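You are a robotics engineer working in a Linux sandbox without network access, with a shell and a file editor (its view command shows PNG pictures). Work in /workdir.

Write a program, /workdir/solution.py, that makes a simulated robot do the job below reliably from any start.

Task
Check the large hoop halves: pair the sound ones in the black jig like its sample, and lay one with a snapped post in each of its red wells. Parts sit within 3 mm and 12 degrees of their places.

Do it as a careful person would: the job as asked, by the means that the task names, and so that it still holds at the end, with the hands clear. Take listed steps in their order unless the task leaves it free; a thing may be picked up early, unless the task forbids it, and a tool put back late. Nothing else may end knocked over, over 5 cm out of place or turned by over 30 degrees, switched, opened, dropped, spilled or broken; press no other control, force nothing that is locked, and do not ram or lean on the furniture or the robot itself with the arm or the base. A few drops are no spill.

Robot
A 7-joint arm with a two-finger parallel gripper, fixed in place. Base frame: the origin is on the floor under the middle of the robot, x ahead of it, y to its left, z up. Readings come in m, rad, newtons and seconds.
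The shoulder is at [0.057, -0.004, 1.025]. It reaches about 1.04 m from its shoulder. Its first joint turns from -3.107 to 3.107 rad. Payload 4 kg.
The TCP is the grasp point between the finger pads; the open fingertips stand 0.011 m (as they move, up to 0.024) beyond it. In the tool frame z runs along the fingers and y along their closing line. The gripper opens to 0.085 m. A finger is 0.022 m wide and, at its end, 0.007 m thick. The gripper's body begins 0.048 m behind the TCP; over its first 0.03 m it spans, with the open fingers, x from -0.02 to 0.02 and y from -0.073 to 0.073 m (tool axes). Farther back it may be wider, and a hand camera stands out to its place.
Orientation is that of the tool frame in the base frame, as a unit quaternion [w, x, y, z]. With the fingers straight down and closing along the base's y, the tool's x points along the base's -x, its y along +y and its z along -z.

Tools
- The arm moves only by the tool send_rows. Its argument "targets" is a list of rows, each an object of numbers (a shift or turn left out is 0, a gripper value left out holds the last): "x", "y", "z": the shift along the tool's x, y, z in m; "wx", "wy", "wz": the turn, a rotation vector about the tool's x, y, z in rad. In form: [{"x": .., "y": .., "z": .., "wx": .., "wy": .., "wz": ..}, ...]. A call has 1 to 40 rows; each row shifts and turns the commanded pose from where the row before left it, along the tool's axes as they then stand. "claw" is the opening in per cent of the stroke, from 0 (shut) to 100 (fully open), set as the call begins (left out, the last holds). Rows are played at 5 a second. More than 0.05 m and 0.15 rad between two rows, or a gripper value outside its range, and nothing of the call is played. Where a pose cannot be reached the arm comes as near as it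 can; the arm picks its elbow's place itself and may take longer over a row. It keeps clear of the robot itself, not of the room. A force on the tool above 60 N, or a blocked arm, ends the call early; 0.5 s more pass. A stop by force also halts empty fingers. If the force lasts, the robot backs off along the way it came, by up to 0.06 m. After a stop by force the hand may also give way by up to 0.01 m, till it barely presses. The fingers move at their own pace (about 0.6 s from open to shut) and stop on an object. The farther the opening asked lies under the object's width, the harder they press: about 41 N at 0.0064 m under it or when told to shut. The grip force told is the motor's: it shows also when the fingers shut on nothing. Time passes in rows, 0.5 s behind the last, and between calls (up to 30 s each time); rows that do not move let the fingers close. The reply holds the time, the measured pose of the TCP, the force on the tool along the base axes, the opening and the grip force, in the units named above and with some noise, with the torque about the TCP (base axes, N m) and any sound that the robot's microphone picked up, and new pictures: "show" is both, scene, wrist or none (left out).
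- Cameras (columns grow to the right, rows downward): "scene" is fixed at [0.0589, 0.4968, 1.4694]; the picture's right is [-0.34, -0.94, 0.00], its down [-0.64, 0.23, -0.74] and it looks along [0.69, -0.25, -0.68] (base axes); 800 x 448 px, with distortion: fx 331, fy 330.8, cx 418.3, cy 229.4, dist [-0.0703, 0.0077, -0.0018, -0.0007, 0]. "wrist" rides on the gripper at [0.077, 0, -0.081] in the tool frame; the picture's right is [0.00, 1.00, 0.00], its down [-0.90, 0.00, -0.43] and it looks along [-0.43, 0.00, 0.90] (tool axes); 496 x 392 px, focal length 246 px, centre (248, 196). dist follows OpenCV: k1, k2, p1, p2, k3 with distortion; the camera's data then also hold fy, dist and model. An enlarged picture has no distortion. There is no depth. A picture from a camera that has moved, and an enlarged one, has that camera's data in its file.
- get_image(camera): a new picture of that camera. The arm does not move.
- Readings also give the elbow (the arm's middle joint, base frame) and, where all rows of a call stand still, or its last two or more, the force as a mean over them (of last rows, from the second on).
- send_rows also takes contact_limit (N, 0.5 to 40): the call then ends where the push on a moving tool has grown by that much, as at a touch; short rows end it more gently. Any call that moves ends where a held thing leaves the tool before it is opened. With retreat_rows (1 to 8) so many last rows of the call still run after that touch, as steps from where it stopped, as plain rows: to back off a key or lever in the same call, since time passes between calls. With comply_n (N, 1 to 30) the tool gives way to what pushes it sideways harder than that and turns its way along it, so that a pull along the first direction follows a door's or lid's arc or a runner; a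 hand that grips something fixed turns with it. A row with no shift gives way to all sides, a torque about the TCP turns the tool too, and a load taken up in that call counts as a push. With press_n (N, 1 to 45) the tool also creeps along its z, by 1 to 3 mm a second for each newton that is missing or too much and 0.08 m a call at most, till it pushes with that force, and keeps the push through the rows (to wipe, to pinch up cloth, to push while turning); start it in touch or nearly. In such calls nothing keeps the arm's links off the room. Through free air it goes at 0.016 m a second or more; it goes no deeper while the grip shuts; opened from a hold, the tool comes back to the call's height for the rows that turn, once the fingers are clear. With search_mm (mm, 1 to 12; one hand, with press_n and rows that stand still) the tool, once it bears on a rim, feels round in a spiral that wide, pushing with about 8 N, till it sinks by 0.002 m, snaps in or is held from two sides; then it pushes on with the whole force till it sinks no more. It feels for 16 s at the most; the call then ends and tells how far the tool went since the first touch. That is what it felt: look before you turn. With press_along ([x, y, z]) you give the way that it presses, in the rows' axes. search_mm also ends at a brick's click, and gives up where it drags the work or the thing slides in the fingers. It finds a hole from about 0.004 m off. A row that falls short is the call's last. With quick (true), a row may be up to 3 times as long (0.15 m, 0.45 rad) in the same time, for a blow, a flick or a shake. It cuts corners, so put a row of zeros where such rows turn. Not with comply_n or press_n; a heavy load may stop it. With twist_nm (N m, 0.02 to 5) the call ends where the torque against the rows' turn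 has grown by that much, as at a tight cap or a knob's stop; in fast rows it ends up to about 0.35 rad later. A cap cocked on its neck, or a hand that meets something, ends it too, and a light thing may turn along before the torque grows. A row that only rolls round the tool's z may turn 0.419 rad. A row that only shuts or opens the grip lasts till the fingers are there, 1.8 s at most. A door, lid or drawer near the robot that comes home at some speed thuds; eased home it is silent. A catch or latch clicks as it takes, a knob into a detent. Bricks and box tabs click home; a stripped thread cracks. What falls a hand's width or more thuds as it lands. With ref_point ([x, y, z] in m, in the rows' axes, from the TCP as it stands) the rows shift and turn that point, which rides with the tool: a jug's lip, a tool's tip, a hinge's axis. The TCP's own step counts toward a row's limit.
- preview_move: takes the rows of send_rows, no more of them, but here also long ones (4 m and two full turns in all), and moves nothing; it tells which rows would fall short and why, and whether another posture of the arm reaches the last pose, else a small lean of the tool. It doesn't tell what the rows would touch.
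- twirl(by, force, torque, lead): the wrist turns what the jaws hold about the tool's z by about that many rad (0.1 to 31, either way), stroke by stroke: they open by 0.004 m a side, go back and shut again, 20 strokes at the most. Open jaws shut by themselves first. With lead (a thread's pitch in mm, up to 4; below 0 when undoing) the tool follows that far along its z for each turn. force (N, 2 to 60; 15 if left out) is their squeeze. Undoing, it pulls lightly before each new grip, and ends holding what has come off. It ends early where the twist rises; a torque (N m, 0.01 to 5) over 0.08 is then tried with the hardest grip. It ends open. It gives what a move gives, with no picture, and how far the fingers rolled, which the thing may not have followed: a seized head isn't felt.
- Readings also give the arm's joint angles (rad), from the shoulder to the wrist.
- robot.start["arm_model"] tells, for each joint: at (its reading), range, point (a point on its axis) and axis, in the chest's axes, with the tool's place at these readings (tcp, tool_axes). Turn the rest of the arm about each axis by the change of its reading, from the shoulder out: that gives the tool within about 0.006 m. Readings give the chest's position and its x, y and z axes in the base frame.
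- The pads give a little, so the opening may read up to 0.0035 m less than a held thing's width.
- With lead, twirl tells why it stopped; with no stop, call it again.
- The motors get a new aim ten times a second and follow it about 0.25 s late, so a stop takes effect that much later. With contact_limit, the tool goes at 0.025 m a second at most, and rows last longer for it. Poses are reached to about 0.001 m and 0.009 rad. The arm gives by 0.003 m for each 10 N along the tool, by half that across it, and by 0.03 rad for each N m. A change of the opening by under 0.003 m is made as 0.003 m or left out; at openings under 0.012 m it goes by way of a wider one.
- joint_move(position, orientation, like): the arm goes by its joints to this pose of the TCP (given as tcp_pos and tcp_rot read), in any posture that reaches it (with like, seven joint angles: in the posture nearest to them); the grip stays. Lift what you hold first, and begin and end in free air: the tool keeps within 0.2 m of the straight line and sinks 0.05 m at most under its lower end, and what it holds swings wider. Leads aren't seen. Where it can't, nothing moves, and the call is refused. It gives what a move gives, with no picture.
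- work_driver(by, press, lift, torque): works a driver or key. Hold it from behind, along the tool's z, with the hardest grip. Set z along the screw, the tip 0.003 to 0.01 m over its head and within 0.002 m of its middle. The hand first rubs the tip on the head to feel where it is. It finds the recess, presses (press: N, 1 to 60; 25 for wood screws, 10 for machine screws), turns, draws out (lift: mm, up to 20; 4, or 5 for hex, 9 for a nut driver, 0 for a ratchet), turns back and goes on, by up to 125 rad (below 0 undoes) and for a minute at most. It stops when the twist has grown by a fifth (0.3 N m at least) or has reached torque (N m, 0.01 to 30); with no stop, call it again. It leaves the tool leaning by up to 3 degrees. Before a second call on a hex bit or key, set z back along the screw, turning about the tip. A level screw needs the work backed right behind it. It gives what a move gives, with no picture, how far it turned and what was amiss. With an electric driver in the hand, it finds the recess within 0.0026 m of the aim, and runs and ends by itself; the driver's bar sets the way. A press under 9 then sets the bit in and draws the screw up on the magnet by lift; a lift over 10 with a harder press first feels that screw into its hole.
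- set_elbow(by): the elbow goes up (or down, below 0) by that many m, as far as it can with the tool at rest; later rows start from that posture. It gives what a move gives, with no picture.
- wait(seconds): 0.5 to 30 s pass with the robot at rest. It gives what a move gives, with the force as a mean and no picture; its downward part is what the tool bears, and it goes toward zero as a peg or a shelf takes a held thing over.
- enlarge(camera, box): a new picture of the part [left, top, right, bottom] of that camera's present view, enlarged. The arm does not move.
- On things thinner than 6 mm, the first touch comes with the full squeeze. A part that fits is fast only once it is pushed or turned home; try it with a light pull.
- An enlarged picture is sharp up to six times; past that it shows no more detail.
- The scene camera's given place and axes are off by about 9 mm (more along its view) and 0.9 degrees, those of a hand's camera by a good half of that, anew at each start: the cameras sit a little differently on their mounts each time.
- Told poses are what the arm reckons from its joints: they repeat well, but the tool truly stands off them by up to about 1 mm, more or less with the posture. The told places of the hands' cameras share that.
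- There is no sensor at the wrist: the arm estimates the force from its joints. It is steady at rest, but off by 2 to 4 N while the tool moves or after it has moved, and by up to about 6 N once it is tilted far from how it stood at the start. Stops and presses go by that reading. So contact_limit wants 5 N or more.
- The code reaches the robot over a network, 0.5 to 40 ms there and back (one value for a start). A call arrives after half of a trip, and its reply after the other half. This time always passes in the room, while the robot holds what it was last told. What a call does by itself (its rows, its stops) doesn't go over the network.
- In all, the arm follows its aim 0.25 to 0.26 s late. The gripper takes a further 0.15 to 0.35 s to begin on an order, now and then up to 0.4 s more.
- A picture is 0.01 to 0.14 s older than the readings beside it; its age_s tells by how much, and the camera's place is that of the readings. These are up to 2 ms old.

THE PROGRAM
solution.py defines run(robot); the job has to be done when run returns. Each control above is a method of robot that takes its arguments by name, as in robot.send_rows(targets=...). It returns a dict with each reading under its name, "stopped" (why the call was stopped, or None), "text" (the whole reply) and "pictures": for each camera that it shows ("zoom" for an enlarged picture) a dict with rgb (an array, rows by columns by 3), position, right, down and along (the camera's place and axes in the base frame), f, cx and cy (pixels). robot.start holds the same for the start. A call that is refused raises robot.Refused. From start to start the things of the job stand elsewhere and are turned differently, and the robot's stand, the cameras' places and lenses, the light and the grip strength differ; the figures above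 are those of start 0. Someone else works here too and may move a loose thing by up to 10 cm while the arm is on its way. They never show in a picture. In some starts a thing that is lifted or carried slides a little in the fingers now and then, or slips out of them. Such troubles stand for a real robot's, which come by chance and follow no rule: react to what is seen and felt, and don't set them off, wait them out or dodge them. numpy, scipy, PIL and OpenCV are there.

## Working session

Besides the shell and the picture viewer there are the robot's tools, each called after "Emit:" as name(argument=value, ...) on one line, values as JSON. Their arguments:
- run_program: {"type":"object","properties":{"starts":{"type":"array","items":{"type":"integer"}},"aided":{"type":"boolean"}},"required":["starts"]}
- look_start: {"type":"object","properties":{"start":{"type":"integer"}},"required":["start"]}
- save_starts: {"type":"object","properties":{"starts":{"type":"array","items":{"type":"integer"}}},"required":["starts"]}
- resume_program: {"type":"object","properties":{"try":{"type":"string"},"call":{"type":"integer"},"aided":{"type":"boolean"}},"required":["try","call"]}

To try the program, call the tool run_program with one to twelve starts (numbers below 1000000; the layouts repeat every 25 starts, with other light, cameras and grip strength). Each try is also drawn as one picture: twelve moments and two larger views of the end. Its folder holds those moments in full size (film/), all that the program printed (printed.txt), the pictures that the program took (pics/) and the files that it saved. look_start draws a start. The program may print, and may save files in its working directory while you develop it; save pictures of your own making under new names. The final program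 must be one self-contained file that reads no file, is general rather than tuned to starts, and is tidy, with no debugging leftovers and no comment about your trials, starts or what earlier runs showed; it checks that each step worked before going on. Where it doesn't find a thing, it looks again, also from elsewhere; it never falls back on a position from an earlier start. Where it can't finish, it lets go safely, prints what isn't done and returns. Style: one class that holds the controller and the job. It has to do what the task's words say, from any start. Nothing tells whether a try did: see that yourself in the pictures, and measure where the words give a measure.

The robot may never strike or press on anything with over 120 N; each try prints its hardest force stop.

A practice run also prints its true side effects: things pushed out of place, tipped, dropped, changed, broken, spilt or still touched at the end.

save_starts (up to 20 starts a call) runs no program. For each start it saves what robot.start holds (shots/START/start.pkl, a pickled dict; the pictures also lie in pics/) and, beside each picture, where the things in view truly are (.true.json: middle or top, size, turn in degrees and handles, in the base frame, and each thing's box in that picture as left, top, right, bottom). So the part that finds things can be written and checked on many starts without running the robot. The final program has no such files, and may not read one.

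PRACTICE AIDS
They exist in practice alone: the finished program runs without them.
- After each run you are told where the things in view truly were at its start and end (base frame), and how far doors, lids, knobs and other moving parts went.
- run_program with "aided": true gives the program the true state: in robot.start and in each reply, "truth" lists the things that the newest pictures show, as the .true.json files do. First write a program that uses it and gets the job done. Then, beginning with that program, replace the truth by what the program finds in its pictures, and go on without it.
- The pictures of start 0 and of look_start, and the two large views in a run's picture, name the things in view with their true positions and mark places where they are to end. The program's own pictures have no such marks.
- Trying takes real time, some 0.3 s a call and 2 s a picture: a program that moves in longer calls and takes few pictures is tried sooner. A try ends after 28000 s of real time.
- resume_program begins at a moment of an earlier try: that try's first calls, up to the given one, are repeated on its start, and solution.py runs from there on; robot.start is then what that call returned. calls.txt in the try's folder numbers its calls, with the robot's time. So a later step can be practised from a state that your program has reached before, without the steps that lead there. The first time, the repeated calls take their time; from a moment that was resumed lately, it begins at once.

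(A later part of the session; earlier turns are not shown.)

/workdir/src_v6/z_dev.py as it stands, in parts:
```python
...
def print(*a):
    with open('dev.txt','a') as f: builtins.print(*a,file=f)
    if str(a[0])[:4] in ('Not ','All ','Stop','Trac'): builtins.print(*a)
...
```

View /tmp/fin.png

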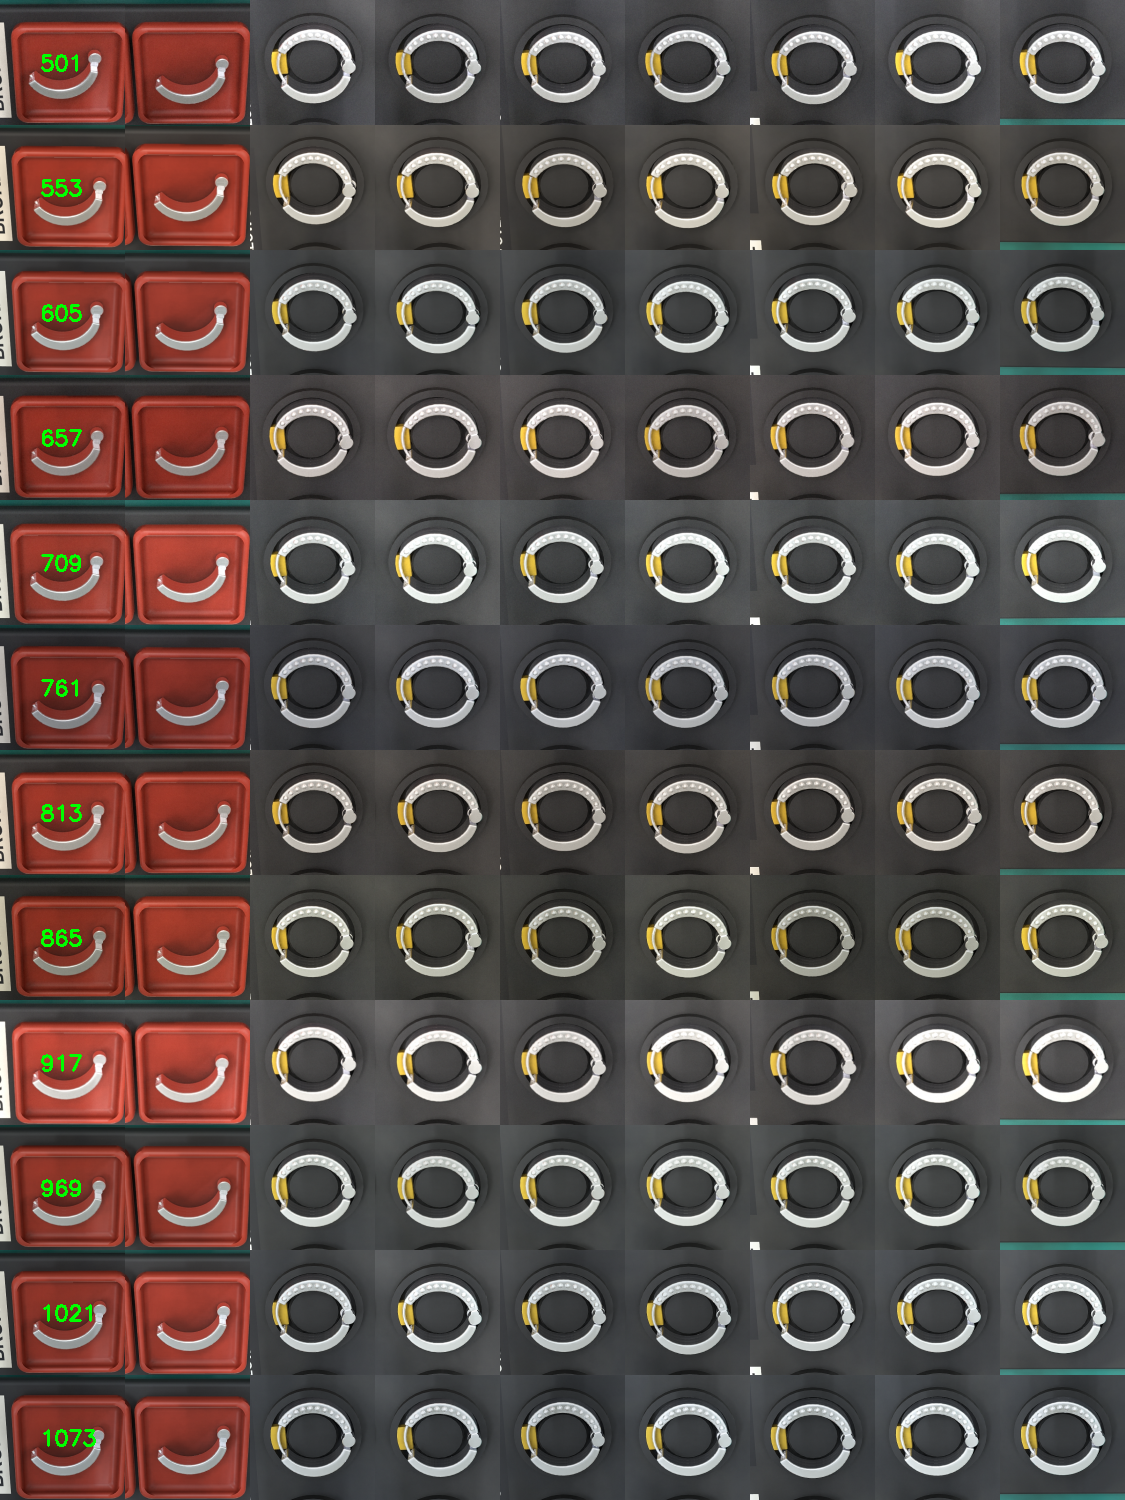

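View /tmp/m.png

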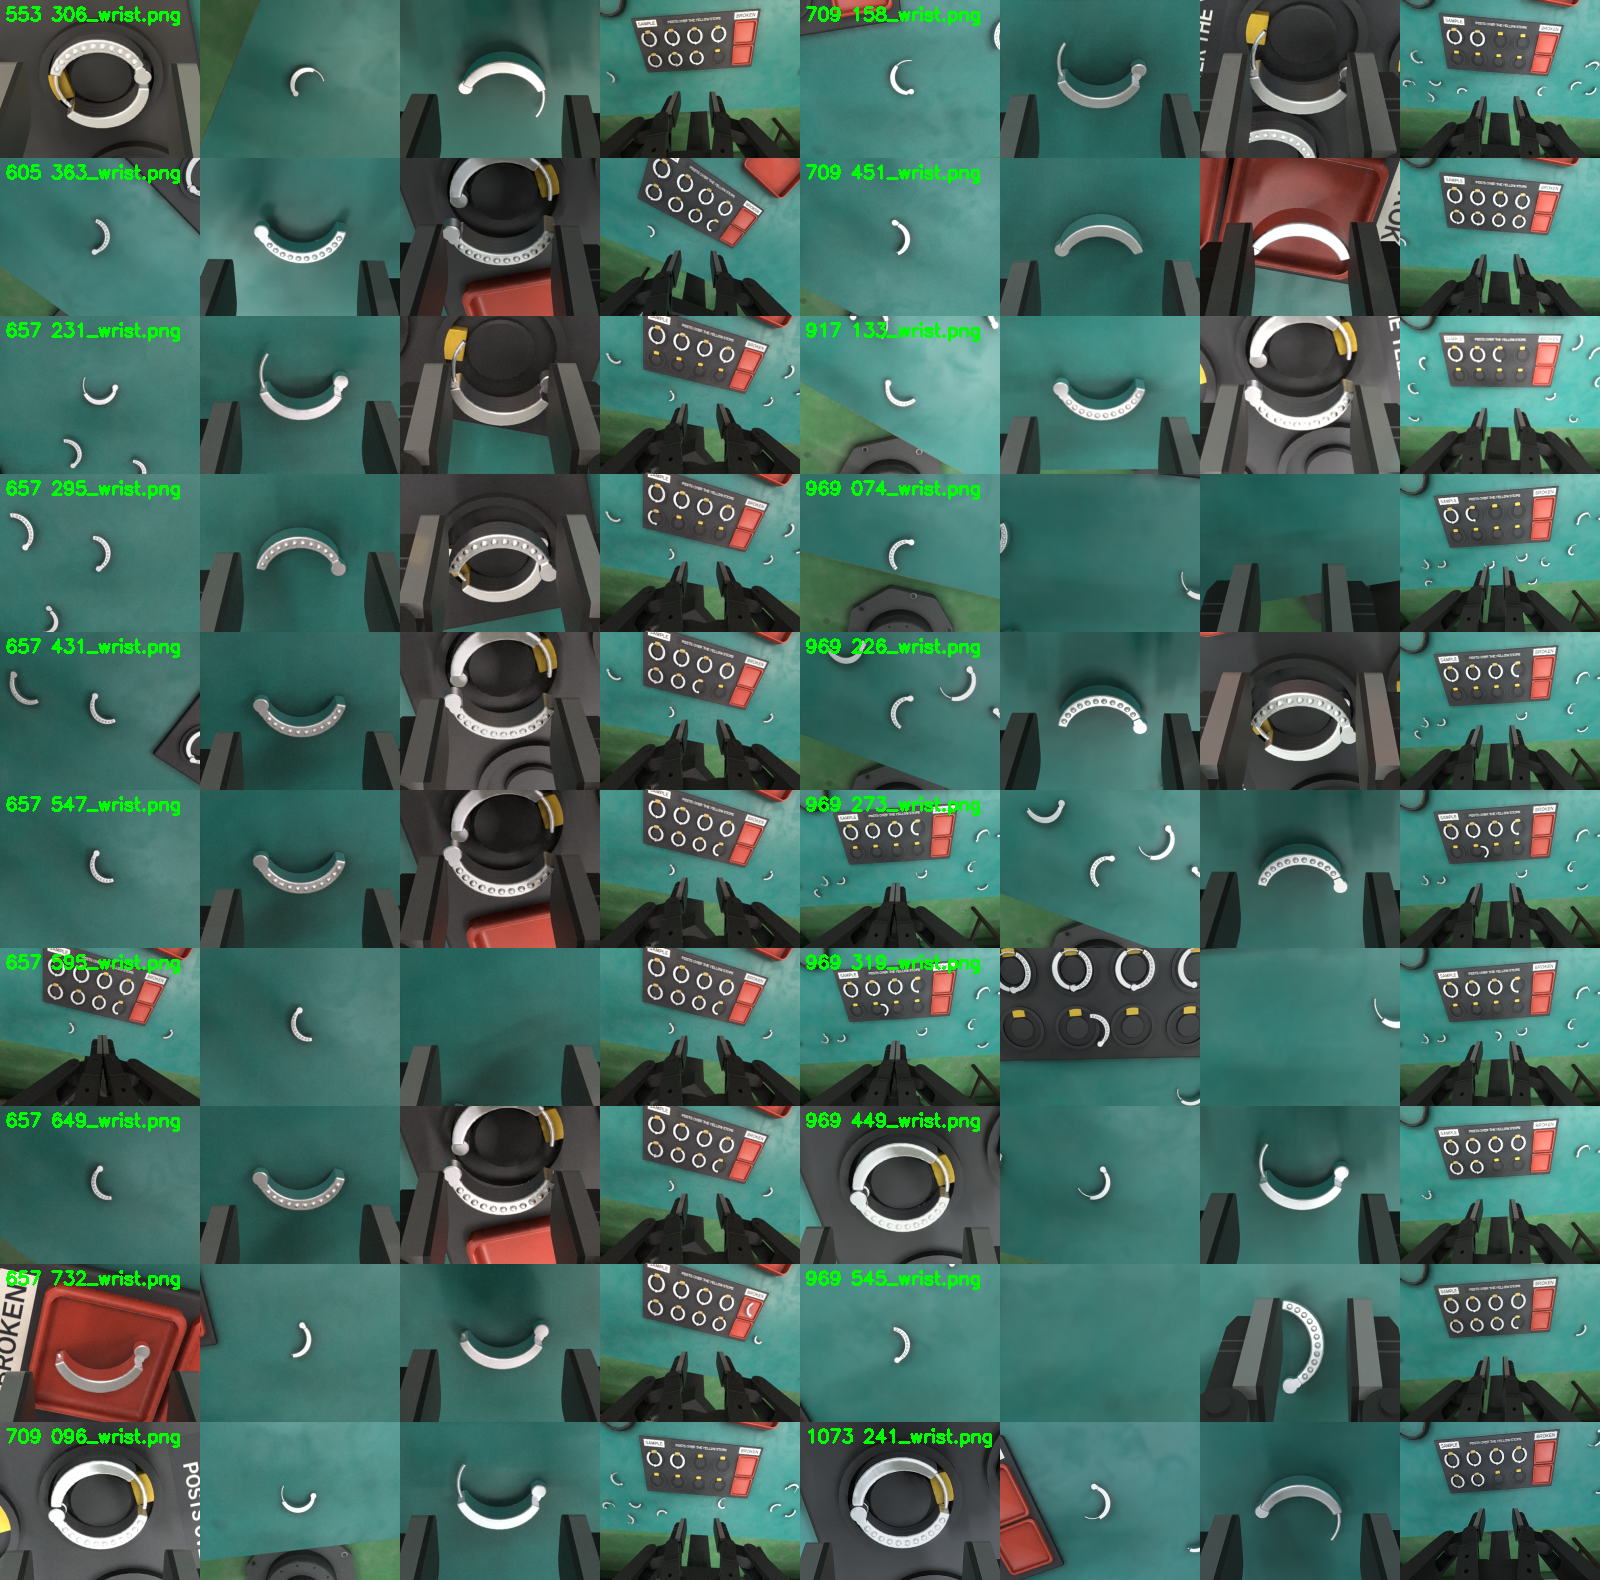

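```bash
cd /workdir && cmp solution.py runs/043_start1073/solution.py && echo same && python3 -c "import solution; print(solution.run)" && grep -nE '^(import|from|class) ' solution.py && grep -n 'print(' solution.py
```

```text
same
<function run at 0x7fbb2a1eb880>
7:import itertools
8:from collections import Counter, namedtuple
9:from contextlib import suppress
11:import cv2
12:import numpy as np
13:from scipy.ndimage import binary_opening, distance_transform_edt, map_coordinates
14:from scipy.optimize import least_squares
15:from scipy.spatial.transform import Rotation
643:class HoopSorter:
1221:                print("Stopped:", trouble)
1223:            print(f"Not done: {count} of the {kind} halves not in place.")
1225:            print("All halves are in place.")
```

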